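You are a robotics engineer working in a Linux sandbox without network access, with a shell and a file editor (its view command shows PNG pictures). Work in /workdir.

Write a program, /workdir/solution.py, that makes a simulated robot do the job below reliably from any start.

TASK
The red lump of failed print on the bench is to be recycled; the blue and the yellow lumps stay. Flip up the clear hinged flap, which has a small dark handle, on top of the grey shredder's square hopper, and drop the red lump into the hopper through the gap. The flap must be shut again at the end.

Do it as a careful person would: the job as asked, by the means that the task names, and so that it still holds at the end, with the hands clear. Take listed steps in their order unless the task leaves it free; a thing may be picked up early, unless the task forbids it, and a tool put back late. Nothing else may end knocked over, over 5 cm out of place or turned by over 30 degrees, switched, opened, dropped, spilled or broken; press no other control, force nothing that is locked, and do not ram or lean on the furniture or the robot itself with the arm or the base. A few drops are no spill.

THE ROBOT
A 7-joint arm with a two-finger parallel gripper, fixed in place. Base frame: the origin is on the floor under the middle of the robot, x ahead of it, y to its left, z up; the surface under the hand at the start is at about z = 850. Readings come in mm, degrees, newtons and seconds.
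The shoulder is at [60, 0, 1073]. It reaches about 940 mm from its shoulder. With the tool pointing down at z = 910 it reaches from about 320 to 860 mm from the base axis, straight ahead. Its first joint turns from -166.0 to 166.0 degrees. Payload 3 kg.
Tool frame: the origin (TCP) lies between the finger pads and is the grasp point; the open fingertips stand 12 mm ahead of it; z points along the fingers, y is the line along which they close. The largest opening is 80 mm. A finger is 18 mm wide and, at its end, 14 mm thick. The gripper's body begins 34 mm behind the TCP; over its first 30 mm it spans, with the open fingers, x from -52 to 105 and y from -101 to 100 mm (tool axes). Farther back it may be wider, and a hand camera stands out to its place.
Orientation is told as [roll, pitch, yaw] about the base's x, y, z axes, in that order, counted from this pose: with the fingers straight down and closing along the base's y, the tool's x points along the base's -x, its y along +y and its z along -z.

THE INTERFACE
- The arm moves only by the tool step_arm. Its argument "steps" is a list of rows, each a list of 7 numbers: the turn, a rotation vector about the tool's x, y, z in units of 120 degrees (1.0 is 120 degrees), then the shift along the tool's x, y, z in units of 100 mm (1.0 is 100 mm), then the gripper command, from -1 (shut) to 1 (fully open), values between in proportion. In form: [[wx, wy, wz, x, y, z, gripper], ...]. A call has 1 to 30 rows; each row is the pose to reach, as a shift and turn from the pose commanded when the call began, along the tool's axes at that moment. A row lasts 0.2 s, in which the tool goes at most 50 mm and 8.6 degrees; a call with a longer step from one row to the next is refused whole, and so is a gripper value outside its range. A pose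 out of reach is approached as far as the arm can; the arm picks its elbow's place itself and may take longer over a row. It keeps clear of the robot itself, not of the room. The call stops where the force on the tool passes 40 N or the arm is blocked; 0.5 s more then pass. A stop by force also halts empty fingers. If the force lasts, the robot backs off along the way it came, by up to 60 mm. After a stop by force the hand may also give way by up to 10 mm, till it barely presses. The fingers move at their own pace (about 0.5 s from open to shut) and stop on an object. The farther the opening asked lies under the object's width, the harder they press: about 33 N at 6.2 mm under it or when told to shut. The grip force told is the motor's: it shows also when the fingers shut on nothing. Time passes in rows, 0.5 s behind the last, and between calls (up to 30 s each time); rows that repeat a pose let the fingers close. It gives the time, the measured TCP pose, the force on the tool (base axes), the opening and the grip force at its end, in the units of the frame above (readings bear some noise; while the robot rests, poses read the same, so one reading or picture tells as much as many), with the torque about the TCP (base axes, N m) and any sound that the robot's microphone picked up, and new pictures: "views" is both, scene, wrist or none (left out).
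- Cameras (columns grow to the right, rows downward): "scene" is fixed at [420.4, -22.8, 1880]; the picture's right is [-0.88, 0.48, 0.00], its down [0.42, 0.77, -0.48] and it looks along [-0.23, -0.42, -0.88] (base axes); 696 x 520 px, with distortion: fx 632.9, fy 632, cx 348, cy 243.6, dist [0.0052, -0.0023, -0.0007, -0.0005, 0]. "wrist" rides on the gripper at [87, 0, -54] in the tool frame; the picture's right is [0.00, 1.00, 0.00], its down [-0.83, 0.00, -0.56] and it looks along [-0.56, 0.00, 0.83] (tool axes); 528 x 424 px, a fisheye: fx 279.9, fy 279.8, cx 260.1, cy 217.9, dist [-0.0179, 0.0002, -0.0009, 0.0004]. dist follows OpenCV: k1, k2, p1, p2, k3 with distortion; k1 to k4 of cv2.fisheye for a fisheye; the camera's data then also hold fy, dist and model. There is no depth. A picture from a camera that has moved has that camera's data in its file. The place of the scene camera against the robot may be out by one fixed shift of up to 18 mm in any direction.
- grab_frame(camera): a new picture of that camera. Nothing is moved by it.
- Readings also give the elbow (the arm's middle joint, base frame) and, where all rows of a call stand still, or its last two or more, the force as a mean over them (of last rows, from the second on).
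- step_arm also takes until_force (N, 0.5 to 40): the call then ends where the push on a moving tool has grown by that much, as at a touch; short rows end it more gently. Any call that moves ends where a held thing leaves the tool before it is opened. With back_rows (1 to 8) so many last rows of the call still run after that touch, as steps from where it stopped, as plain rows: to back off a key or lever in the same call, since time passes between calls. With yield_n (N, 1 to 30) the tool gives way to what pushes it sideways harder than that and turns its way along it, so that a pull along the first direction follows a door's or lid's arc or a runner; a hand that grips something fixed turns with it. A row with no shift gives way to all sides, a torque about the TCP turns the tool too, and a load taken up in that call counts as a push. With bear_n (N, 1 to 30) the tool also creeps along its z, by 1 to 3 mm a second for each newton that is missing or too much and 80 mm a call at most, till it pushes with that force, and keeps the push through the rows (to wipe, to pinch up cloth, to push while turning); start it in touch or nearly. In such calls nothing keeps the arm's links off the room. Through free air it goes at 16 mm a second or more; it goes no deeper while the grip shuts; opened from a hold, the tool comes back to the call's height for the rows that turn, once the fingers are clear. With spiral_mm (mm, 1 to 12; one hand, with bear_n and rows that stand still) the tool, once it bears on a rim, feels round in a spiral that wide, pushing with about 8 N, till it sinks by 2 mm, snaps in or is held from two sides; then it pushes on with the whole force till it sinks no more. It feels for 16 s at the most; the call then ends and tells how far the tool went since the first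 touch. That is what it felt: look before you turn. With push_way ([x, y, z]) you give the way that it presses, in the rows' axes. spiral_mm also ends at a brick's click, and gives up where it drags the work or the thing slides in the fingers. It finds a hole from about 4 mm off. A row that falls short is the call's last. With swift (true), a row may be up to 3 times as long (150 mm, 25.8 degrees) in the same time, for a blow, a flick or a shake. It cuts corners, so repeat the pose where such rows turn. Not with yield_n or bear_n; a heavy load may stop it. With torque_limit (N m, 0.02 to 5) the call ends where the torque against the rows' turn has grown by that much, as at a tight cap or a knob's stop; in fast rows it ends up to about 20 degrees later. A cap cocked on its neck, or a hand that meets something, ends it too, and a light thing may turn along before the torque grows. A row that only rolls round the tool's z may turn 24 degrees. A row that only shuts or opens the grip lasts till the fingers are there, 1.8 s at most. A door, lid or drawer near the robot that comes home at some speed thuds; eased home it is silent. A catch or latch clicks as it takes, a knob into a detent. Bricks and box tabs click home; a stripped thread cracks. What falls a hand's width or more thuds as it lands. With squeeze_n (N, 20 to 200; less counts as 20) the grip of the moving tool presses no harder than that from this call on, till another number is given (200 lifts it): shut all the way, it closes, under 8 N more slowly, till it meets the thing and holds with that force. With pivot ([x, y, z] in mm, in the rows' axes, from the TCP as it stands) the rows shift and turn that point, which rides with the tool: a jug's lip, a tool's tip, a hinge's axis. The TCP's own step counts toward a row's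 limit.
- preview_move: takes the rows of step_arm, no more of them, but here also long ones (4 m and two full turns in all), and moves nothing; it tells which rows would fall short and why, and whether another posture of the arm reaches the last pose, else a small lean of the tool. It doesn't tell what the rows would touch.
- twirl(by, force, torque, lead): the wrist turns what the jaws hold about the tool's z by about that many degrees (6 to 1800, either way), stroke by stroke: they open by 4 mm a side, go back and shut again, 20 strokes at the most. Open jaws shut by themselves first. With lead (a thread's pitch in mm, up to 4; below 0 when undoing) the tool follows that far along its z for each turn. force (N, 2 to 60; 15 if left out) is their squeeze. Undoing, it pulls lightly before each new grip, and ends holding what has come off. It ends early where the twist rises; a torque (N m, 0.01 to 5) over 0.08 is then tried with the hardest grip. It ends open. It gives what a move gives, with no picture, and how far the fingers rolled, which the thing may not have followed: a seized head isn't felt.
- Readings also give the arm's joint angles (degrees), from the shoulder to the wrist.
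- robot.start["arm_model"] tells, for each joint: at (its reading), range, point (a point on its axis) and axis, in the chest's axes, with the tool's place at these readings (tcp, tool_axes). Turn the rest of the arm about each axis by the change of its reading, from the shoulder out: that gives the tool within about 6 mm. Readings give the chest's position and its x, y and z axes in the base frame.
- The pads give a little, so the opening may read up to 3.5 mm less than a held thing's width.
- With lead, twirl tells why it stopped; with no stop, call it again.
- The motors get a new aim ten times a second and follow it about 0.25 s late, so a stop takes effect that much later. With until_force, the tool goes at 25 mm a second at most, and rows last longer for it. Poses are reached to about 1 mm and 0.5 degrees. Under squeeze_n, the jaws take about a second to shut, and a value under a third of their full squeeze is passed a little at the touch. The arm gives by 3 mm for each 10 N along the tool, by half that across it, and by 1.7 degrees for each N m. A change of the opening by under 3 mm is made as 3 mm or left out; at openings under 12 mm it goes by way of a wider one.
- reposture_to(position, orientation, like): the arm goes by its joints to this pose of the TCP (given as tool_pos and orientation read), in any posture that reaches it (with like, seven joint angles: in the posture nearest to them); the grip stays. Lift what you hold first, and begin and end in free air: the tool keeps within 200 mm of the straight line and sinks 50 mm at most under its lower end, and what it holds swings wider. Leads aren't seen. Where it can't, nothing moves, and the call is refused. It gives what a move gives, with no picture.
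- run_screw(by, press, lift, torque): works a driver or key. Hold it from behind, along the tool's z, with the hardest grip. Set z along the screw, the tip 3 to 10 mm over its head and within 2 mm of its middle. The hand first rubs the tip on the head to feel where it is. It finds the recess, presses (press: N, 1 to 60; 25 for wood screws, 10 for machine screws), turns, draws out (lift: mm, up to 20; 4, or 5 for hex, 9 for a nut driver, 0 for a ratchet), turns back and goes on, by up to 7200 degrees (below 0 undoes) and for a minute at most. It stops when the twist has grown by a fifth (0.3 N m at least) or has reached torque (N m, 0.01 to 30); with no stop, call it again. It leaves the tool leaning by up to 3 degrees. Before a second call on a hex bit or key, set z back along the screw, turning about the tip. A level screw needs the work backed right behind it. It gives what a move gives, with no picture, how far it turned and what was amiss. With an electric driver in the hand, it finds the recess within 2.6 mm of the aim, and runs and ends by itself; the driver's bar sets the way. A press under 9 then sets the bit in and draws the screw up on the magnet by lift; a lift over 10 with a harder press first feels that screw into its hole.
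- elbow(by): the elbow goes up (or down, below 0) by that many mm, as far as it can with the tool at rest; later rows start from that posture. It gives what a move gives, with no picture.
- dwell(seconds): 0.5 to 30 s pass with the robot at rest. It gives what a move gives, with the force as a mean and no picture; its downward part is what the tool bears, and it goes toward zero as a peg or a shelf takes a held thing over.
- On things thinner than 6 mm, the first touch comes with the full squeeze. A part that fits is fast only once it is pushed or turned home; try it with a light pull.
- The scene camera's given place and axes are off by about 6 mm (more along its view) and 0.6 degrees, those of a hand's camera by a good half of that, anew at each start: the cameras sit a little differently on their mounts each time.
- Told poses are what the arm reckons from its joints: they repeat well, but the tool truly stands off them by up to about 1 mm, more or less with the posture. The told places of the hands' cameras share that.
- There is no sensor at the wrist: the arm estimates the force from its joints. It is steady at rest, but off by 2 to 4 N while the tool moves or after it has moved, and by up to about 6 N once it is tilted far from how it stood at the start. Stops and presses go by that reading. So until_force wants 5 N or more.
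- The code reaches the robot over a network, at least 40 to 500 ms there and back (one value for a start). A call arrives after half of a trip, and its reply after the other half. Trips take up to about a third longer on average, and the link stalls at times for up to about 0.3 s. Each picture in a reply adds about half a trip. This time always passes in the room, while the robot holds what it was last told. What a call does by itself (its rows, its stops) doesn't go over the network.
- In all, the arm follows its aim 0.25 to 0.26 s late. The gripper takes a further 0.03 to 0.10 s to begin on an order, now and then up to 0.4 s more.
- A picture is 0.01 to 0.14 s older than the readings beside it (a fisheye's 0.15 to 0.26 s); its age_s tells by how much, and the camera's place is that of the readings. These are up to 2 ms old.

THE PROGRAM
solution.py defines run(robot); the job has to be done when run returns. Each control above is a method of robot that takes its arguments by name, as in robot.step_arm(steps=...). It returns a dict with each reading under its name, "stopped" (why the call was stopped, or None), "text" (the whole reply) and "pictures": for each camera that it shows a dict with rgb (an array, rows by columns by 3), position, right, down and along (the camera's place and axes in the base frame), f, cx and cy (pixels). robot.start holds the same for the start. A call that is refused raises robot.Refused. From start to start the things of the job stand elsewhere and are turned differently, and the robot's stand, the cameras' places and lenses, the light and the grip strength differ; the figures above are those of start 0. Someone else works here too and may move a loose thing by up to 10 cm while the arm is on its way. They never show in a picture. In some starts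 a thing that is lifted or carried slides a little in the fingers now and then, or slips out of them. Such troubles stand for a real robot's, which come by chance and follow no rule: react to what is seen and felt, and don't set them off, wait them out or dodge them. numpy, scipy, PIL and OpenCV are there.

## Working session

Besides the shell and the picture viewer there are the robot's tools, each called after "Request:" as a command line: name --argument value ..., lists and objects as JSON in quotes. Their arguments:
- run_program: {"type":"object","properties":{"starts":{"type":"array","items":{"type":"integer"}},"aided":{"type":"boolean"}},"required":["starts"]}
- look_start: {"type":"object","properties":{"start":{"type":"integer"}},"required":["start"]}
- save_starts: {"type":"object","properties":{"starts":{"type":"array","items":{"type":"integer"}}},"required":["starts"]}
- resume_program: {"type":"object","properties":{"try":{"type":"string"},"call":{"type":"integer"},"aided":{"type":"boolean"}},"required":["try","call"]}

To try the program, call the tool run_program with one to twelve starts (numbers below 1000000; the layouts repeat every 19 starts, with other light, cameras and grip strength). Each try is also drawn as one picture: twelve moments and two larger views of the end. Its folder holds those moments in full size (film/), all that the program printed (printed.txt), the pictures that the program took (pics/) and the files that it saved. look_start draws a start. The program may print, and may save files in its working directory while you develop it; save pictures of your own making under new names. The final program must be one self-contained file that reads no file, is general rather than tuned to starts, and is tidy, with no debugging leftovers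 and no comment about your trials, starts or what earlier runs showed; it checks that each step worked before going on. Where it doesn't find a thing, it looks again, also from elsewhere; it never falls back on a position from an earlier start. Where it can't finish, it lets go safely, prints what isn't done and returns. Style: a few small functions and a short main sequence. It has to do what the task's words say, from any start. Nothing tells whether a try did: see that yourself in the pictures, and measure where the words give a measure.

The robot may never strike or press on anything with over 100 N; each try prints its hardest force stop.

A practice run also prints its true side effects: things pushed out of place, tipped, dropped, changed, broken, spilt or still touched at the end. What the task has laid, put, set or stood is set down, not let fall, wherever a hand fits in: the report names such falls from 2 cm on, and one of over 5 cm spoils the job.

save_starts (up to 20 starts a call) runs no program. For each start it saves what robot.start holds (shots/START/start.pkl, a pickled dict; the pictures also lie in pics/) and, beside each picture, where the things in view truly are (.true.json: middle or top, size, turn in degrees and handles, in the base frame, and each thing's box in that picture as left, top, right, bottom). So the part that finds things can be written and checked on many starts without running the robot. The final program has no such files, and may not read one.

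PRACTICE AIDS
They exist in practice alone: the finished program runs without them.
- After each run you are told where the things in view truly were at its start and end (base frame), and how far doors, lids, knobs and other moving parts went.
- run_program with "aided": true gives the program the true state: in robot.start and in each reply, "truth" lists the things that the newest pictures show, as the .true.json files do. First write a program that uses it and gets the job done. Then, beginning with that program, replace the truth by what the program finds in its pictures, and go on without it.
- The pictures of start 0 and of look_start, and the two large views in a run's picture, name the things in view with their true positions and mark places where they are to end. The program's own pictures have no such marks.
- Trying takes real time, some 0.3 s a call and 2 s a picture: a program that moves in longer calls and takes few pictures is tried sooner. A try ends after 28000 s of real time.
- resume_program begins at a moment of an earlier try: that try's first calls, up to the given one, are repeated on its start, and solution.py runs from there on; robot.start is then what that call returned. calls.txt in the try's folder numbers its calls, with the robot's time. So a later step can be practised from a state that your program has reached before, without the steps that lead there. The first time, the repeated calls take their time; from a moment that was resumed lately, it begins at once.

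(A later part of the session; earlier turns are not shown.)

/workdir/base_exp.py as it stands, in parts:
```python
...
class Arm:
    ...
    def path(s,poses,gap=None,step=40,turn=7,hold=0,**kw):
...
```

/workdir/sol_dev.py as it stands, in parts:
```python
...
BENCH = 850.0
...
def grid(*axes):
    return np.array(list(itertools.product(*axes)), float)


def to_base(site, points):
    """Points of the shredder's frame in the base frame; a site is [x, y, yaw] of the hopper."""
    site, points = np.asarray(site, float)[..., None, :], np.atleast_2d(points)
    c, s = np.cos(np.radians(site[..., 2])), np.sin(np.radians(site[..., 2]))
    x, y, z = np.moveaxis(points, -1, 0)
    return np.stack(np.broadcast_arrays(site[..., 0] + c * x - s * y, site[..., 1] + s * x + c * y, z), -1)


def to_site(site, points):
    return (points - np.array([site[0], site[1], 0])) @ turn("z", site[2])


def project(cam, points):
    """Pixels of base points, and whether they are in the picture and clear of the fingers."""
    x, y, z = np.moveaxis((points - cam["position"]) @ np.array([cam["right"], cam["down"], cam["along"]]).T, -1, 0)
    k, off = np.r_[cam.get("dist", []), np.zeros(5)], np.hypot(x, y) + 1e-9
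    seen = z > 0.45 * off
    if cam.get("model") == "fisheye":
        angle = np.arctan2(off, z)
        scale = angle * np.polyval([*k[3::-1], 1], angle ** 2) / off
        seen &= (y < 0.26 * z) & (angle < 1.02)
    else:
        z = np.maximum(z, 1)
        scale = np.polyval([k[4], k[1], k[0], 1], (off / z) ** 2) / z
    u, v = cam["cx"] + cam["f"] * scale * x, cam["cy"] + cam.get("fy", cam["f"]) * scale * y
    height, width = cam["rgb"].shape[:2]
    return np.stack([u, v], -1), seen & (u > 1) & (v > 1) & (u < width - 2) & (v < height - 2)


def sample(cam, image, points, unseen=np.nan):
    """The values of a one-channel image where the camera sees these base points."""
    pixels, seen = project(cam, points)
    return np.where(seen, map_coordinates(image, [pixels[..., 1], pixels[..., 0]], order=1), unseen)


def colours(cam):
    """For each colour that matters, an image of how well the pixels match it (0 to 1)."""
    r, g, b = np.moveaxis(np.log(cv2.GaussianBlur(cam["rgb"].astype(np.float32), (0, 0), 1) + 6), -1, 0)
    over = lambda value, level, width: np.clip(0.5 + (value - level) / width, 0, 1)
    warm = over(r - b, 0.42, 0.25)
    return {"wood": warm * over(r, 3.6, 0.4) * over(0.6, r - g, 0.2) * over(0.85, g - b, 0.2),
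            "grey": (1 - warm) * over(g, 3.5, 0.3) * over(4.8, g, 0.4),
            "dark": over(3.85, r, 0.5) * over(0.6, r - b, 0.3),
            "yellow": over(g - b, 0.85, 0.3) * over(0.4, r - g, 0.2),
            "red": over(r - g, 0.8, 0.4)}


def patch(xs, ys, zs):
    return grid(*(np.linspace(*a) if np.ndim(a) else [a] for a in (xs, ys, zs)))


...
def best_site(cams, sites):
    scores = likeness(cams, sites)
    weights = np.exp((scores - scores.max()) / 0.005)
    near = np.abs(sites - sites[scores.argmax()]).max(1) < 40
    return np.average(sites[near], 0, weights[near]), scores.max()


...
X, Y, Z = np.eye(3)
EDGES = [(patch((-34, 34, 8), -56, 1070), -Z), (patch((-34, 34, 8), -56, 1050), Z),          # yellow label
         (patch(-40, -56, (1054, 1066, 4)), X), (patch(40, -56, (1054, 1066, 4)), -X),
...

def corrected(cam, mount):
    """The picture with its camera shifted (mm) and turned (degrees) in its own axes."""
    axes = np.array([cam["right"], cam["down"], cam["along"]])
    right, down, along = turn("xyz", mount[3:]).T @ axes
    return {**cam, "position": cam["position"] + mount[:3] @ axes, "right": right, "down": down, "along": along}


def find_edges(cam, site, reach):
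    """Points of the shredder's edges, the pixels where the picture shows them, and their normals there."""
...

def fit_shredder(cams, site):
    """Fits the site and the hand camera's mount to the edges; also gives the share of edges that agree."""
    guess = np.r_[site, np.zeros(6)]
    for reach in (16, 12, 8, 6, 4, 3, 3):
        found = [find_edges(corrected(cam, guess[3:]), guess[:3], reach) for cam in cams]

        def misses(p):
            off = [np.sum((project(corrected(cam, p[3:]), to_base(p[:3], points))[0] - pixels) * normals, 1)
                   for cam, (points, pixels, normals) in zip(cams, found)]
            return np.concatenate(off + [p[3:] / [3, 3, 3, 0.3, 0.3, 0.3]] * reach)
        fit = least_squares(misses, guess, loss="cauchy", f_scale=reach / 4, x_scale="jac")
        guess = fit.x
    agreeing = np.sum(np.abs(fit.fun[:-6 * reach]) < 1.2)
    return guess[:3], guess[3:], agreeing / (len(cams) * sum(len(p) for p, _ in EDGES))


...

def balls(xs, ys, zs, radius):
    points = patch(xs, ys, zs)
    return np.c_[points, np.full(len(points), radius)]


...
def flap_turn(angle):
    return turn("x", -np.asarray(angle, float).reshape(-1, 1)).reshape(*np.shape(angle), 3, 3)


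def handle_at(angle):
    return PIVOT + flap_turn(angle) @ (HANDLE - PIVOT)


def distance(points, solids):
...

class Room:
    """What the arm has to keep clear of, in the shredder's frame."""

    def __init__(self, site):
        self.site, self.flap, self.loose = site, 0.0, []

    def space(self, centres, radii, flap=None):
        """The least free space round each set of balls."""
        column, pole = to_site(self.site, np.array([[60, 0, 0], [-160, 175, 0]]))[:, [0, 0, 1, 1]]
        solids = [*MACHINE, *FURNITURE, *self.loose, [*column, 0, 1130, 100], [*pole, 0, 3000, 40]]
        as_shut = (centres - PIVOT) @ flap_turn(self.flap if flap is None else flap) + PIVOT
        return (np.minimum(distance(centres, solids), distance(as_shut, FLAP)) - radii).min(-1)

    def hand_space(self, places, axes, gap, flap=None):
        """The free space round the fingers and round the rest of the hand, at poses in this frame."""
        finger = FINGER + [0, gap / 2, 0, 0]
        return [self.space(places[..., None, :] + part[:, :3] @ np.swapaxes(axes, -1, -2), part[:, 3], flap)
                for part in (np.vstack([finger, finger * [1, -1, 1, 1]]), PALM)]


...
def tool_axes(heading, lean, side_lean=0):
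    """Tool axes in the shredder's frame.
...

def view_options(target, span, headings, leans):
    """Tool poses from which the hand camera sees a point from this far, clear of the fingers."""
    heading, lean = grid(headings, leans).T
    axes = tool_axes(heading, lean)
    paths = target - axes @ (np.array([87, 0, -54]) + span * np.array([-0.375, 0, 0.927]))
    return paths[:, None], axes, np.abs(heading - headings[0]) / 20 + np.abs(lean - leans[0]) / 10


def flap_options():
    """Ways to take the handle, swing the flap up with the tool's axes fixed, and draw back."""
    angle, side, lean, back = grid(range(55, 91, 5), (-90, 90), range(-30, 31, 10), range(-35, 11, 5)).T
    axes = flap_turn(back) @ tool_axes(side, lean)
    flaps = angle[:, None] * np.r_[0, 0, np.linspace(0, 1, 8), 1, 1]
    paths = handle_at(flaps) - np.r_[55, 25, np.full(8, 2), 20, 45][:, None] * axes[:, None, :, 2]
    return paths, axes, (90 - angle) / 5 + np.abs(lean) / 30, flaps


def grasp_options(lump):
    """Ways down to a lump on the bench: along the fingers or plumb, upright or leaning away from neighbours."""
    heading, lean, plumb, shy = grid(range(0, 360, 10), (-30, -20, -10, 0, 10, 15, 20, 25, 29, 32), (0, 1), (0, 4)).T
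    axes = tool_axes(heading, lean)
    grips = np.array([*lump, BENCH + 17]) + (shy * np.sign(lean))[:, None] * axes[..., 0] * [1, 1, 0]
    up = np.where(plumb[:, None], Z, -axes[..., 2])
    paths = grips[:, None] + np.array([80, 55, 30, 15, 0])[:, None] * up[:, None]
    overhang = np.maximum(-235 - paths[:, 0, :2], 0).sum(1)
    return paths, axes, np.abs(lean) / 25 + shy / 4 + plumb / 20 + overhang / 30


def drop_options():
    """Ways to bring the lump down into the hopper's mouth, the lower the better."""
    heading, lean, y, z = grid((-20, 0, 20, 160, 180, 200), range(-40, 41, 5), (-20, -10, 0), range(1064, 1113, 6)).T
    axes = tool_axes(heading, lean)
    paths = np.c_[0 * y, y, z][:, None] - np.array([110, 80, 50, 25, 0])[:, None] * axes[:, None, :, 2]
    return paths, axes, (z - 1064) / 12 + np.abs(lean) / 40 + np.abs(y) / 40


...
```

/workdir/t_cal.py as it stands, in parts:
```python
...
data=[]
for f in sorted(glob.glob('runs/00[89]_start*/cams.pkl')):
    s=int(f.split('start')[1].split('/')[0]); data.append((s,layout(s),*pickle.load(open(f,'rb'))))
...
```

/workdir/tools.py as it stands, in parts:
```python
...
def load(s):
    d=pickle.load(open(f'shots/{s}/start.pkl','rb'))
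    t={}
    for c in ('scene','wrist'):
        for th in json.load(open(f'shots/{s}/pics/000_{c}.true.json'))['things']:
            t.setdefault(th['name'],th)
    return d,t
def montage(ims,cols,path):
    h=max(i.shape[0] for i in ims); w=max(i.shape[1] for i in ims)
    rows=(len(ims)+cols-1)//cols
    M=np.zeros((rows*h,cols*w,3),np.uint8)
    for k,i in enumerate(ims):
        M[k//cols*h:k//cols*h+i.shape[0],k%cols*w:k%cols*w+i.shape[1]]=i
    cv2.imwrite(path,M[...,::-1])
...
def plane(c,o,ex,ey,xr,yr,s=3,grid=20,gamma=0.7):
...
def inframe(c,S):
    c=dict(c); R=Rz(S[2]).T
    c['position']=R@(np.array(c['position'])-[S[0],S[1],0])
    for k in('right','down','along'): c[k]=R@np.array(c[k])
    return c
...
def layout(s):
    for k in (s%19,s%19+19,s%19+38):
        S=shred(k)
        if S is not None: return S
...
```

```bash
cd /workdir && python3 - <<'EOF'
s=open('parts/c_fit.py').read()
a=s.index("EDGES = ["); b=s.index("def corrected")
s=s[:a]+'''# Points along the shredder's edges, and the side on which each edge is brighter.
EDGES = [(patch((-34, 34, 8), -59.6, 1072.8), -Z), (patch((-34, 34, 8), -61.4, 1055.9), Z),            # yellow label
         (patch(-40.7, -60.7, (1058, 1068, 4)), X), (patch(40.5, -60.7, (1058, 1068, 4)), -X),
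         (patch(-64.3, (-40, 40, 8), 1093.4), -X), (patch(64, (-40, 40, 8), 1093.4), X),               # rim
         (patch((-50, 50, 8), 55.7, 1090.3), Y), (patch((-50, 50, 8), -60.2, 1092.4), Z),
         (patch(-104.8, -80.5, (1025, 1041, 4)), X),                                                   # display
         (patch((-80, 80, 10), -77.8, 852.9), -Y), (patch(84.3, -80, (865, 950, 6)), X)]               # foot


'''+s[b:]
a=s.index("def fit_shredder")
s=s[:a]+'''def fit_shredder(cams, site):
    """Fits the site and the hand camera's mount to the edges; also gives the share of edges that agree."""
    guess = np.r_[site, np.zeros(6)]
    for reach in (16, 12, 8, 6, 4, 3, 3):
        found = [find_edges(corrected(cam, guess[3:]), guess[:3], reach) for cam in cams]

        def misses(p):
            off = np.concatenate([np.sum((project(corrected(cam, p[3:]), to_base(p[:3], points))[0] - pixels) * normals, 1)
                                  for cam, (points, pixels, normals) in zip(cams, found)]) * 3 / reach
            return np.r_[np.sign(off) * np.sqrt(np.log1p(off ** 2)), p[3:] / [3, 3, 3, 0.3, 0.3, 0.3]]
        fit = least_squares(misses, guess, x_scale="jac")
        guess = fit.x
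    return guess[:3], guess[3:], np.sum(np.abs(fit.fun[:-6]) < 0.9) / (len(cams) * sum(len(p) for p, _ in EDGES))
'''
open('parts/c_fit.py','w').write(s)
EOF
cat parts/[a-f]_*.py > sol_dev.py && cat > t_edges.py <<'EOF'
from tools import *
import sol_dev as D, glob, time
np.set_printoptions(suppress=True,precision=1,linewidth=170)
rng=np.random.default_rng(0)
def err(site,S):
    e=site-S; e[2]=(e[2]+180)%360-180
    return np.r_[D.to_site(S,np.r_[site[:2],0])[:2],e[2]]
for f in sorted(glob.glob('runs/00[89]_start*/cams.pkl')):
    s=int(f.split('start')[1].split('/')[0]); S=layout(s)
    site0,cams=pickle.load(open(f,'rb'))
    t0=time.time()
    site1,sc=D.best_site(cams[:3],site0+D.patch((-40,40,21),(-40,40,21),(-10,10,11)))
    site,m,q=D.fit_shredder(cams[:3],site0)
    siteb,mb,qb=D.fit_shredder(cams[:3],site1)
    site4,m4,q4=D.fit_shredder(cams[:4],site1)
    s1,m1,q1=D.fit_shredder(cams[:1],site1)
    print(s,err(site0,S),err(site1,S),round(sc,2),'|',err(site,S),round(q,2),'|',err(siteb,S),mb,round(qb,2),'|',err(site4,S),round(q4,2),'|',err(s1,S),round(q1,2))
EOF
python3 t_edges.py
```

```text
0 [-4.9 12.1  3.3] [ 0.3 -2.9 -4.9] 0.8 | [ 0.2 -0.1 -0.1] 0.97 | [ 0.2 -0.1 -0.1] [-0.1 -5.7  3.7 -0.2  0.3  0.3] 0.97 | [-0.  -0.   0.1] 0.91 | [0.2 2.4 0.1] 0.99
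1 [11.5 -3.7  0.4] [ 0.2 -7.8 -2.9] 0.81 | [-0.7 -0.6  0.3] 0.94 | [-0.7 -0.6  0.3] [-2.6  0.2 -1.9 -0.5  0.3  0.4] 0.94 | [-0.7 -0.6  0.3] 0.91 | [-3.2  0.3  0.7] 0.92
3 [-11.7 -13.3   0.4] [ 1.9 -2.4 -3.7] 0.79 | [ 0.3 -0.3 -0.3] 0.97 | [ 0.3 -0.3 -0.3] [-1.  -5.2 -8.1 -0.4  0.   0. ] 0.97 | [ 0.5 -0.3 -0.3] 0.91 | [-0.6  9.  -0.1] 0.99
4 [ -3.7 -10.8  -2. ] [ 2.8 -0.8 -3.9] 0.79 | [-0.8  0.4  0. ] 0.94 | [-0.8  0.4  0. ] [-1.  -9.  -2.3 -0.4  0.2  0.2] 0.94 | [-0.5  0.4 -0.1] 0.89 | [-1.5  7.8 -0.2] 0.97
5 [-0.3  5.4  2.5] [ 7.3 -8.3 -2. ] 0.8 | [-0.4  0.1  0.1] 0.93 | [-0.4  0.1  0.1] [-0.3 -1.2 -4.1 -0.1  0.2  0.2] 0.92 | [-0.3  0.1 -0. ] 0.89 | [-0.6  4.2  0.3] 0.93
7 [ 4.9 -9.8 -2.3] [  6.5 -10.7  -1.6] 0.81 | [-1.   1.  -0.4] 0.99 | [-1.   1.  -0.4] [-0.1  3.2 -0.4 -0.1  0.1 -0. ] 0.99 | [-1.2  1.1 -0.2] 0.93 | [-1.1 -2.  -0.4] 0.99
10 [ 5.  10.8 -1.4] [ 2.4 -6.9 -3.4] 0.8 | [-0.3 -0.9  0.2] 0.98 | [-0.3 -0.9  0.2] [-0.4 -0.6 -3.1 -0.1  0.3  0.2] 0.98 | [-0.2 -0.9  0.1] 0.94 | [0.8 1.2 0.1] 0.96
12 [ 0.1 -9.3 -0.1] [ 6.9 -4.  -2.1] 0.79 | [ 1.2  0.2 -0.1] 0.95 | [ 1.2  0.2 -0.1] [-0.2  1.1 -6.8  0.3  0.   0.1] 0.95 | [ 1.   0.2 -0. ] 0.92 | [0.3 4.5 0.1] 0.89
16 [-7.  20.4  3.2] [ 2.  -0.8 -1.5] 0.79 | [0.1 0.6 0. ] 0.96 | [0.1 0.6 0. ] [ 2.4 -0.4  0.8 -0.2  0.1  0. ] 0.96 | [0.1 0.6 0.1] 0.93 | [3.1 0.1 0.1] 0.97
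6 [8.5 5.8 1. ] [-6.  -5.2 -4.7] 0.81 | [-0.4  0.2 -0.1] 0.95 | [-0.4  0.2 -0.1] [-0.1 -1.2  3.6 -0.2 -0.2 -0.2] 0.95 | [-0.7  0.3  0.1] 0.91 | [-1.1 -2.1 -0.1] 0.95
8 [-9.1  2.7 -1.1] [-1.1 -9.1 -2.6] 0.8 | [ 1.3 -1.  -0.1] 0.96 | [ 1.3 -1.  -0.1] [ 0.4  0.5  2.1 -0.3  0.1 -0.1] 0.96 | [ 1.3 -1.  -0. ] 0.93 | [ 1.5 -3.4 -0.2] 0.96
9 [-3.3 -1.7 -1.5] [ 6.  -3.9 -1.8] 0.79 | [-0.1 -0.2 -0. ] 0.96 | [-0.1 -0.2 -0. ] [ 2.5 -0.2 -0.1 -0.2  0.2  0.1] 0.96 | [ 0.1 -0.2 -0.2] 0.92 | [ 2.5 -0.1 -0. ] 0.96
```

```bash
cd /workdir && python3 - <<'EOF'
from tools import *
import glob
seen={}
for f in glob.glob('shots/*/pics/*.true.json')+glob.glob('runs/*/pics/*.true.json'):
    for t in json.load(open(f))['things']:
        seen.setdefault(t['name'],t)
for t in seen.values(): print(t)
import sol_dev as D
mounts,_=pickle.load(open('cal2.pkl','rb'))
L=[]
for k,f in enumerate(sorted(glob.glob('runs/00[89]_start*/cams.pkl'))):
    s=int(f.split('start')[1].split('/')[0]); S=layout(s); _,cams=pickle.load(open(f,'rb'))
    if s in(0,3,5,10,12):
        for v in (0,1,2):
            L.append(plane(inframe(D.corrected(cams[v],mounts[k]),S),(0,0,863),(1,0,0),(0,-1,0),(-350,500),(-60,330),0.8,100))
montage(L,3,'pics/zoom.png')
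EOF
```

```text
{'name': 'failed print', 'centre': [632.0, 404.0, 863.0], 'size': [36.0, 31.0, 27.0], 'yaw': 61.0, 'tilt': 0, 'foot_top_z': [850.0, 877.0], 'box': [365, 161, 382, 178]}
{'name': 'shredder hopper', 'top': [350.0, 600.0, 1015.0], 'size': [120.0, 100.0], 'yaw': 0.0}
{'name': 'shredder lid', 'centre': [350.0, 496.0, 1101.0], 'handles': [[350.0, 460.0, 1131.0]], 'moves': 'turns', 'axis': [-1.0, 0.0, 0.0], 'pivot': [350.0, 566.0, 1100.0], 'now': -0.0, 'shut_open': [0.0, 100.0], 'box': [342, 159, 454, 265]}
{'name': 'plastic shredder power switch', 'centre': [228.0, 415.0, 975.0], 'handles': [[228.0, 414.0, 965.0]], 'moves': 'turns', 'axis': [1.0, 0.0, 0.0], 'pivot': [228.0, 416.0, 975.0], 'now': 7.0, 'shut_open': [-7.0, 7.0], 'box': [319, 87, 328, 101]}
{'name': 'plastic shredder run button', 'centre': [178.0, 417.0, 980.0], 'handles': [[178.0, 414.0, 980.0]], 'moves': 'slides', 'axis': [0.0, 1.0, 0.0], 'now': -0.0, 'shut_open': [0.0, 3.0], 'box': [322, 51, 331, 67]}
{'name': 'front shredder rotor', 'centre': [350.0, 474.0, 995.0], 'moves': 'turns', 'axis': [-1.0, 0.0, 0.0], 'pivot': [350.0, 474.0, 995.0], 'now': 0.0, 'shut_open': [0.0, 360.0], 'box': [356, 164, 375, 219]}
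{'name': 'rear shredder rotor', 'centre': [350.0, 526.0, 995.0], 'moves': 'turns', 'axis': [1.0, 0.0, 0.0], 'pivot': [350.0, 526.0, 995.0], 'now': 0.0, 'shut_open': [0.0, 360.0], 'box': [365, 166, 406, 217]}
{'name': 'flake jar', 'centre': [60.0, -290.0, 893.0], 'size': [80.0, 76.0, 85.0], 'yaw': 180.0, 'tilt': 0, 'foot_top_z': [850.0, 935.0], 'box': [292, 56, 349, 108]}
{'name': 'flake cup', 'centre': [530.0, -106.0, 891.0], 'size': [92.0, 88.0, 70.0], 'yaw': -135.0, 'tilt': 0, 'foot_top_z': [856.0, 926.0], 'box': [268, 147, 289, 170]}
{'name': 'filament extruder heater switch', 'centre': [439.0, -210.0, 905.0], 'handles': [[436.0, -210.0, 896.0]], 'moves': 'turns', 'axis': [0.0, -1.0, 0.0], 'pivot': [440.0, -210.0, 905.0], 'now': -7.0, 'shut_open': [-7.0, 7.0], 'box': [143, 71, 158, 78]}
```

View /workdir/pics/zoom.png

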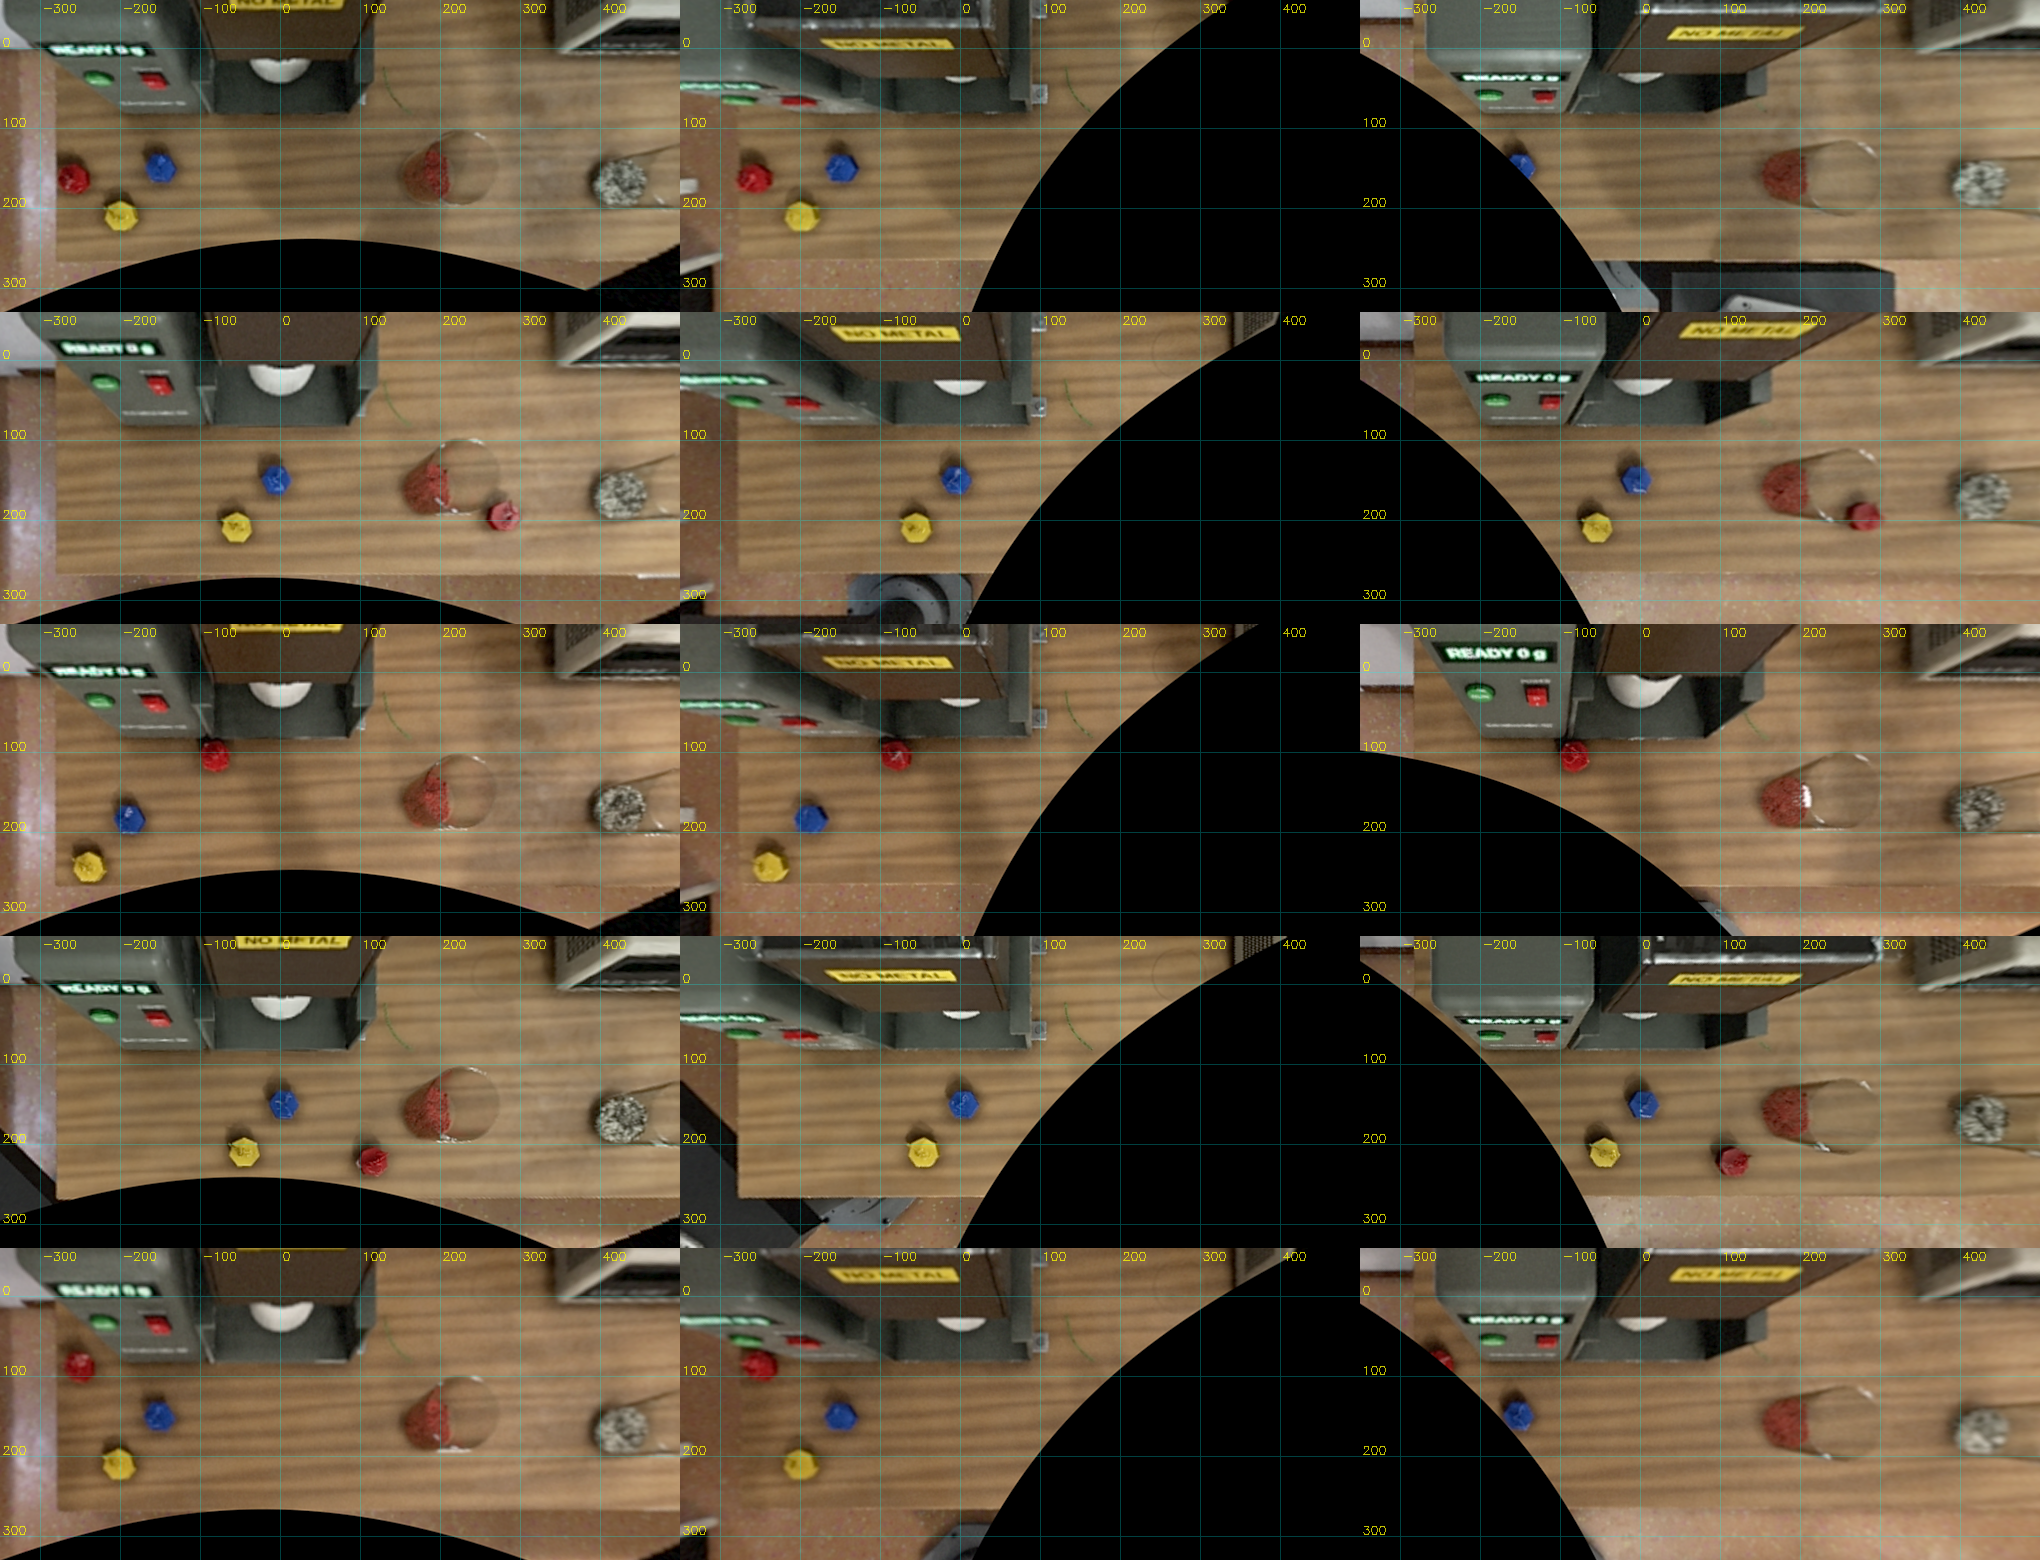

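```bash
cd /workdir && cat > t_col.py <<'EOF'
from tools import *
import sol_dev as D, glob
np.set_printoptions(suppress=True,precision=2,linewidth=200)
mounts,_=pickle.load(open('cal2.pkl','rb'))
for k,f in enumerate(sorted(glob.glob('runs/00[89]_start*/cams.pkl'))):
    s=int(f.split('start')[1].split('/')[0]); S=layout(s); _,cams=pickle.load(open(f,'rb'))
    lump=D.to_site(S,np.array(load(s)[1]['failed print']['centre']))
    for v in (0,2):
        c=D.corrected(cams[v],mounts[k])
        r,g,b=np.moveaxis(np.log(cv2.GaussianBlur(c["rgb"].astype(np.float32), (0, 0), 1) + 6), -1, 0)
        out=[]
        for p,e in ((lump,9),((180,-160,863),12),((425,-170,863),12),((50,-170,850),90)):
            P=D.to_base(S,np.array(p)+D.patch((-e,e,9),(-e,e,9),0))
            out.append(np.array([np.nanmedian(D.sample(c,im,P)) for im in (r-g,g-b,g)]))
        print(s,v,*out)
EOF
python3 t_col.py 2>/dev/null; python3 - <<'EOF'
import os,sys; os.chdir('/workdir'); sys.path.insert(0,'.')
from tools import *
log=pickle.load(open('runs/005_start2/log.pkl','rb'))
c=log[-1]['pictures']['wrist']; c2=log[8]['pictures']['wrist']
montage([cv2.resize(x['rgb'],None,fx=1.6,fy=1.6,interpolation=cv2.INTER_CUBIC) for x in (c,c2)],2,'pics/zoom.png')
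EOF
```

```text
0 0 [ 1.83 -0.    2.73] [0.79 0.46 3.34] [-0.03  0.14  4.4 ] [0.26 0.45 4.17]
0 2 [nan nan nan] [0.91 0.38 3.29] [-0.03  0.14  4.65] [0.24 0.41 4.28]
1 0 [ 1.77 -0.02  2.82] [0.94 0.43 3.15] [0.04 0.18 4.31] [0.33 0.45 4.21]
1 2 [ 1.72 -0.01  2.88] [1.04 0.4  3.15] [0.05 0.16 4.43] [0.31 0.42 4.28]
3 0 [0.8  0.   4.09] [0.89 0.36 3.55] [0.01 0.15 4.58] [0.27 0.42 4.55]
3 2 [1.08 0.06 3.64] [0.96 0.32 3.42] [0.   0.16 4.49] [0.26 0.4  4.49]
4 0 [0.82 0.03 4.07] [0.89 0.47 3.37] [0.02 0.17 4.53] [0.31 0.46 4.27]
4 2 [1.14 0.08 3.69] [0.96 0.4  3.44] [0.02 0.16 4.71] [0.29 0.42 4.4 ]
5 0 [ 2.09 -0.04  2.66] [0.92 0.38 3.57] [0.08 0.19 4.27] [0.33 0.45 4.43]
5 2 [ 2.04 -0.03  2.58] [0.96 0.31 3.61] [0.07 0.19 4.21] [0.31 0.43 4.45]
7 0 [ 1.63 -0.01  2.91] [0.94 0.36 3.44] [0.04 0.18 4.02] [0.3  0.43 4.36]
7 2 [ 1.55 -0.01  3.04] [0.96 0.32 3.5 ] [0.04 0.18 4.03] [0.29 0.41 4.41]
10 0 [1.75 0.01 2.86] [0.9  0.45 3.5 ] [0.01 0.18 4.43] [0.27 0.45 4.44]
10 2 [1.2  0.05 3.37] [0.98 0.37 3.41] [0.02 0.19 4.32] [0.27 0.45 4.39]
12 0 [1.63 0.05 2.86] [0.99 0.43 3.44] [0.06 0.18 4.49] [0.34 0.46 4.41]
12 2 [1.17 0.02 3.47] [1.01 0.32 3.58] [0.05 0.18 4.6 ] [0.33 0.44 4.45]
16 0 [ 1.89 -0.02  2.47] [0.86 0.39 3.52] [-0.01  0.15  4.47] [0.28 0.45 4.28]
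16 2 [nan nan nan] [0.92 0.34 3.56] [-0.02  0.14  4.67] [0.26 0.42 4.38]
6 0 [ 1.78 -0.02  2.94] [0.93 0.41 3.27] [0.05 0.16 4.44] [0.34 0.45 4.29]
6 2 [1.5  0.01 3.12] [1.04 0.38 3.09] [0.05 0.15 4.58] [0.32 0.41 4.34]
8 0 [1.85 0.03 2.64] [0.91 0.56 3.25] [0.06 0.19 4.55] [0.34 0.47 4.27]
8 2 [1.52 0.05 2.96] [1.08 0.41 2.93] [0.05 0.19 4.55] [0.32 0.44 4.24]
9 0 [1.77 0.01 2.83] [0.88 0.51 3.19] [0.03 0.16 4.44] [0.32 0.46 4.27]
9 2 [1.66 0.02 2.7 ] [1.04 0.39 2.88] [0.03 0.16 4.47] [0.31 0.43 4.21]
```

View /workdir/pics/zoom.png

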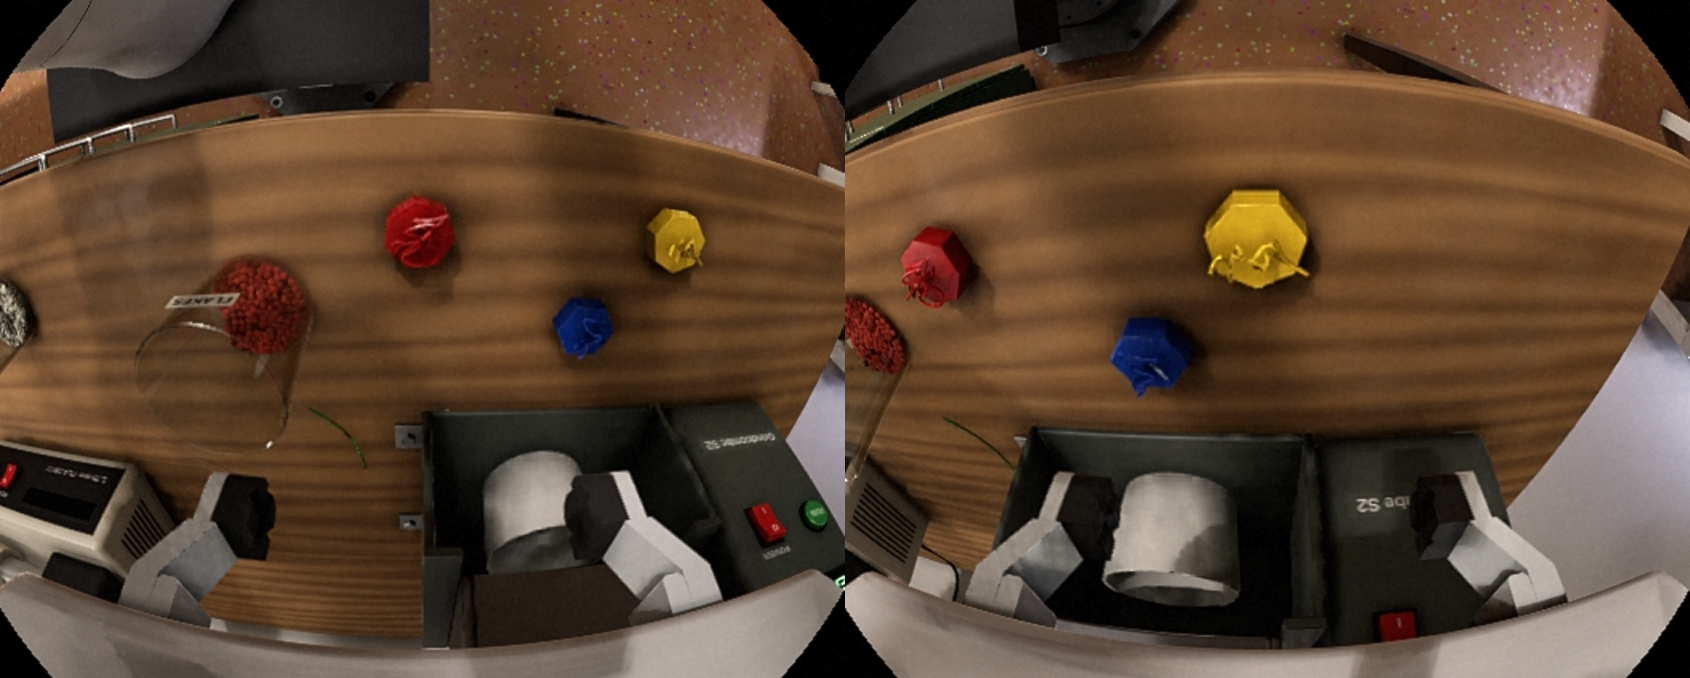

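```bash
cd /workdir && python3 - <<'EOF'
s=open('parts/a_geom.py').read()
s=s.replace('''            "yellow": over(g - b, 0.85, 0.3) * over(0.4, r - g, 0.2),
            "red": over(r - g, 0.8, 0.4)}''','''            "red": over(r - g, 0.6, 0.2) * over(r - g - 2 * (g - b), 0.5, 0.3),
            "flakes": over(r - g, 0.6, 0.2) * over(g - b, 0.18, 0.1),
            "pellets": (1 - warm) * over(g, 3.3, 0.3) * over(r - b, -0.1, 0.1),
            "blue": over(b - r, 0.3, 0.3),
            "yellow": over(g - b, 0.85, 0.3) * over(0.4, r - g, 0.2)}''')
s=s.replace("seen &= (y < 0.26 * z) & (angle < 1.02)","seen &= (y < np.where(np.abs(x) < 0.2 * z, 0.6, 0.26) * z) & (angle < 1.02)")
open('parts/a_geom.py','w').write(s)

s=open('parts/d_model.py').read()
a=s.index("FLAP = "); b=s.index("def balls")
s=s[:a]+'''FLAP = np.array([[-75, 75, -65, 66, 1094, 1100, 0], [-31, 31, -40, -40, 1127, 1135, 4.5],
                 [-31, -31, -40, -40, 1100, 1135, 5], [31, 31, -40, -40, 1100, 1135, 5]])
MACHINE = np.array([[-88, 88, -80, 80, 850, 857, 0], [-88, -68, -80, 80, 850, 965, 0],
                    [68, 88, -80, 80, 850, 965, 0], [0, 0, 0, 0, 850, 930, 47], [88, 106, -70, 70, 850, 860, 0],
                    [-69, 69, -60, 60, 962, 1020, 0], [-69, -63, -60, 60, 962, 1094, 0],
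                    [63, 69, -60, 60, 962, 1094, 0], [-69, 69, -60, -54, 962, 1094, 0],
                    [-69, 69, 54, 60, 962, 1094, 0], [-198, -96, -80, 80, 850, 1070, 0],
                    [-186, -108, -91, -80, 955, 997, 0], [-200, -94, 80, 260, 850, 1045, 0]])
FURNITURE = np.array([[-290, 2000, -270, 400, 0, BENCH, 0], [-2000, 2000, 370, 500, 0, 3000, 0],      # bench, wall
                      [-220, 2000, 205, 400, 1380, 1550, 0], [340, 640, -20, 140, 850, 1110, 0]])     # shelf, extruder


'''+s[b:]
s=s.replace('''class Room:''','''def in_sight(eyes, points):
    """Whether the lines from the eyes to the points miss the shredder and the furniture."""
    lines = np.linspace(*np.broadcast_arrays(eyes, points), 100)
    return distance(lines, [*MACHINE, *FURNITURE]).min(0) > 2


class Room:''')
open('parts/d_model.py','w').write(s)

s=open('parts/e_plan.py').read()
a=s.index("def view_options"); b=s.index("def grasp_options")
s=s[:a]+'''def view_options(target, span, headings, leans):
    """Tool poses from which the hand camera sees a point from this far, clear of the fingers."""
    heading, lean = grid(headings, leans).T
    axes = tool_axes(heading, lean)
    eyes = target - axes @ (span * np.array([-0.375, 0, 0.927]))
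    costs = np.abs(heading - headings[0]) / 20 + np.abs(lean - leans[0]) / 10 + 20 * ~in_sight(eyes, target)
    return (eyes - axes @ np.array([87, 0, -54]))[:, None], axes, costs


def flap_options(start, ends):
    """Ways to take the handle, swing the flap with the tool's axes fixed, and draw back."""
    end, side, lean, back = grid(ends, (-90, 90), range(-30, 31, 10), range(-35, 11, 5)).T
    axes = flap_turn(back) @ tool_axes(side, lean)
    flaps = start + (end[:, None] - start) * np.r_[0, 0, np.linspace(0, 1, 8), 1, 1]
    paths = handle_at(flaps) - np.r_[50, 25, np.full(8, 2), 25, 50][:, None] * axes[:, None, :, 2]
    return paths, axes, np.abs(end - ends[0]) / 4 + np.abs(lean) / 30, flaps


'''+s[b:]
s=s.replace("np.array([80, 55, 30, 15, 0])","np.array([100, 75, 50, 30, 15, 0])")
s=s.replace("range(1064, 1113, 6)","range(1066, 1115, 6)").replace("(z - 1064)","(z - 1066)")
open('parts/e_plan.py','w').write(s)
EOF
cat > parts/g_bench.py <<'EOF'


ON_BENCH, IN_HOPPER = ((-296, 560), (-282, 300), BENCH + 11), ((-62, 62), (-52, 52), 1028)
# By colour: the least area (mm2), the radius and the height of the lumps, the jar and the cup that stay.
LOOSE = {"blue": (400, 19, 30), "yellow": (400, 20, 30), "flakes": (1200, 47, 88), "pellets": (1200, 44, 85)}


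def blobs(cam, site, image, level, least, most=6000):
    """The middles of an image's patches that lie on a level of the shredder's frame, the largest first."""
    (left, right), (front, back), z = level
    cells = np.stack(np.meshgrid(np.arange(left, right, 2), np.arange(front, back, 2), [z]), -1)[:, :, 0]
    mask = (sample(cam, image, to_base(site, cells), 0) > 0.5).astype(np.uint8)
    mask = cv2.morphologyEx(cv2.morphologyEx(mask, cv2.MORPH_CLOSE, np.ones((3, 3))), cv2.MORPH_OPEN, np.ones((3, 3)))
    _, _, stats, middles = cv2.connectedComponentsWithStats(mask)
    found = [np.r_[[left, front] + 2 * middles[i], z] for i in np.argsort(-stats[:, 4])
             if i and least < 4 * stats[i, 4] < most]
    return [middle for middle in found if in_sight(to_site(site, cam["position"]), middle)]


def shows(cam, site, middle, radius):
    """Whether a thing on the bench lies wholly in the picture."""
    return project(cam, to_base(site, middle + patch((-radius, radius, 3), (-radius, radius, 3), 0)))[1].all()


def scan_bench(cam, room):
    """Notes the loose things that the picture shows, and gives the red lump's place if it is among them."""
    images, eye = colours(cam), to_site(room.site, cam["position"])
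    for colour, (least, radius, height) in LOOSE.items():
        for middle in blobs(cam, room.site, images[colour], ON_BENCH, least)[:1]:
            steep = np.linalg.norm((middle - eye)[:2]) < 1.5 * (eye[2] - BENCH)
            if colour not in room.loose or (steep and shows(cam, room.site, middle, radius)):
                room.loose[colour] = [*middle[[0, 0, 1, 1]], BENCH, BENCH + height, radius]
    lumps = blobs(cam, room.site, images["red"], ON_BENCH, 350, 2600)
    return next((lump for lump in lumps if shows(cam, room.site, lump, 14)), None)
EOF
sed -i 's/self.site, self.flap, self.loose = site, 0.0, \[\]/self.site, self.flap, self.loose = site, 0.0, {}/; s/\*self.loose, /*self.loose.values(), /' parts/d_model.py
cat parts/[a-g]_*.py > sol_dev.py
cat > t_scan.py <<'EOF'
from tools import *
import sol_dev as D, glob, time
np.set_printoptions(suppress=True,precision=1,linewidth=200)
mounts,_=pickle.load(open('cal2.pkl','rb'))
for k,f in enumerate(sorted(glob.glob('runs/00[89]_start*/cams.pkl'))):
    s=int(f.split('start')[1].split('/')[0]); S=layout(s); _,cams=pickle.load(open(f,'rb'))
    lump=D.to_site(S,np.array(load(s)[1]['failed print']['centre']))
    for v in range(3):
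        room=D.Room(S); t0=time.time()
        l=D.scan_bench(D.corrected(cams[v],mounts[k]),room)
        print(s,v,None if l is None else (l-lump)[:2],{c:np.array(b[1:3]).round().tolist() for c,b in room.loose.items()},round(time.time()-t0,2))
EOF
python3 t_scan.py
```

```text
0 0 [1.6 0.4] {'blue': [-150.0, -150.0], 'yellow': [-200.0, -209.0], 'flakes': [188.0, -157.0], 'pellets': [426.0, -167.0]} 0.07
0 1 [ 2.  -0.2] {'blue': [-150.0, -150.0], 'yellow': [-199.0, -209.0]} 0.06
0 2 None {'blue': [-145.0, -143.0], 'flakes': [183.0, -159.0], 'pellets': [427.0, -169.0]} 0.06
1 0 [-0.9  0.2] {'blue': [-85.0, -150.0], 'yellow': [-135.0, -211.0], 'flakes': [187.0, -160.0], 'pellets': [427.0, -170.0]} 0.06
1 1 [-1.2  0.7] {'blue': [-85.0, -150.0], 'yellow': [-135.0, -211.0]} 0.06
1 2 [-1.5 -0.3] {'blue': [-85.0, -150.0], 'flakes': [183.0, -161.0], 'pellets': [-291.0, 163.0]} 0.06
3 0 [-4.1  0.6] {'blue': [-5.0, -149.0], 'yellow': [-55.0, -209.0], 'flakes': [184.0, -159.0], 'pellets': [427.0, -169.0]} 0.06
3 1 None {'blue': [-5.0, -149.0], 'yellow': [-55.0, -210.0]} 0.06
3 2 [-0.1  0.3] {'blue': [-5.0, -149.0], 'yellow': [-55.0, -209.0], 'flakes': [184.0, -160.0], 'pellets': [-290.0, 160.0]} 0.06
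4 0 [-6.6 -0.4] {'blue': [-4.0, -150.0], 'yellow': [-54.0, -209.0], 'flakes': [182.0, -158.0], 'pellets': [424.0, -171.0]} 0.06
4 1 None {'blue': [-4.0, -150.0], 'yellow': [-54.0, -210.0]} 0.06
4 2 [-4.3  0.6] {'blue': [-5.0, -149.0], 'yellow': [-54.0, -209.0], 'flakes': [181.0, -159.0], 'pellets': [-291.0, 165.0]} 0.06
5 0 [0.4 1.1] {'blue': [-189.0, -184.0], 'yellow': [-240.0, -245.0], 'flakes': [186.0, -160.0], 'pellets': [426.0, -170.0]} 0.06
5 1 [1.3 1.7] {'blue': [-189.0, -184.0], 'yellow': [-238.0, -244.0]} 0.06
5 2 [-0.1  0.9] {'flakes': [180.0, -162.0], 'pellets': [426.0, -171.0]} 0.06
7 0 [-2.5 -0.9] {'blue': [-190.0, -107.0], 'yellow': [-241.0, -169.0], 'flakes': [184.0, -159.0], 'pellets': [424.0, -172.0]} 0.06
7 1 None {'blue': [-190.0, -107.0], 'yellow': [-240.0, -167.0]} 0.06
7 2 [-3.5 -0.5] {'blue': [-191.0, -107.0], 'flakes': [181.0, -161.0], 'pellets': [423.0, -172.0]} 0.06
10 0 [-0.2  1.1] {'blue': [4.0, -150.0], 'yellow': [-46.0, -210.0], 'flakes': [187.0, -159.0], 'pellets': [429.0, -169.0]} 0.06
10 1 None {'blue': [3.0, -150.0], 'yellow': [-46.0, -211.0], 'pellets': [-123.0, -275.0]} 0.06
10 2 [-0.6  0.2] {'blue': [4.0, -150.0], 'yellow': [-45.0, -211.0], 'flakes': [184.0, -160.0], 'pellets': [-290.0, 169.0]} 0.06
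12 0 [ 2.2 -1.5] {'blue': [-152.0, -150.0], 'yellow': [-202.0, -211.0], 'flakes': [186.0, -157.0], 'pellets': [428.0, -168.0]} 0.06
12 1 [ 3.2 -0.1] {'blue': [-150.0, -151.0], 'yellow': [-200.0, -211.0]} 0.06
12 2 None {'blue': [-153.0, -149.0], 'flakes': [184.0, -159.0], 'pellets': [-290.0, 162.0]} 0.06
16 0 [ 1.8 -0.4] {'blue': [-86.0, -149.0], 'yellow': [-136.0, -210.0], 'flakes': [189.0, -160.0], 'pellets': [427.0, -167.0]} 0.06
16 1 [4.  0.5] {'blue': [-84.0, -150.0], 'yellow': [-134.0, -208.0]} 0.05
16 2 None {'blue': [-88.0, -148.0], 'flakes': [182.0, -159.0], 'pellets': [426.0, -169.0]} 0.06
6 0 [-1.4 -0.1] {'blue': [-82.0, -150.0], 'yellow': [-133.0, -210.0], 'flakes': [189.0, -160.0], 'pellets': [426.0, -171.0]} 0.06
6 1 None {'blue': [-81.0, -150.0], 'yellow': [-132.0, -210.0]} 0.06
6 2 [-2.7  0.2] {'blue': [-83.0, -149.0], 'flakes': [182.0, -160.0], 'pellets': [425.0, -172.0]} 0.06
8 0 [1.4 0.2] {'blue': [-80.0, -151.0], 'yellow': [-129.0, -211.0], 'flakes': [190.0, -158.0], 'pellets': [431.0, -168.0]} 0.06
8 1 [-0.1 -0.2] {'blue': [-80.0, -151.0], 'yellow': [-130.0, -213.0]} 0.05
8 2 [ 1.3 -0. ] {'blue': [-79.0, -150.0], 'flakes': [187.0, -159.0], 'pellets': [-290.0, 165.0]} 0.06
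9 0 None {'blue': [-220.0, -150.0], 'yellow': [-267.0, -211.0], 'flakes': [185.0, -158.0], 'pellets': [428.0, -170.0]} 0.06
9 1 [0.7 0.9] {'blue': [-218.0, -151.0], 'yellow': [-269.0, -211.0]} 0.06
9 2 [-1.5  1.4] {'flakes': [183.0, -160.0], 'pellets': [-291.0, 168.0]} 0.06
```

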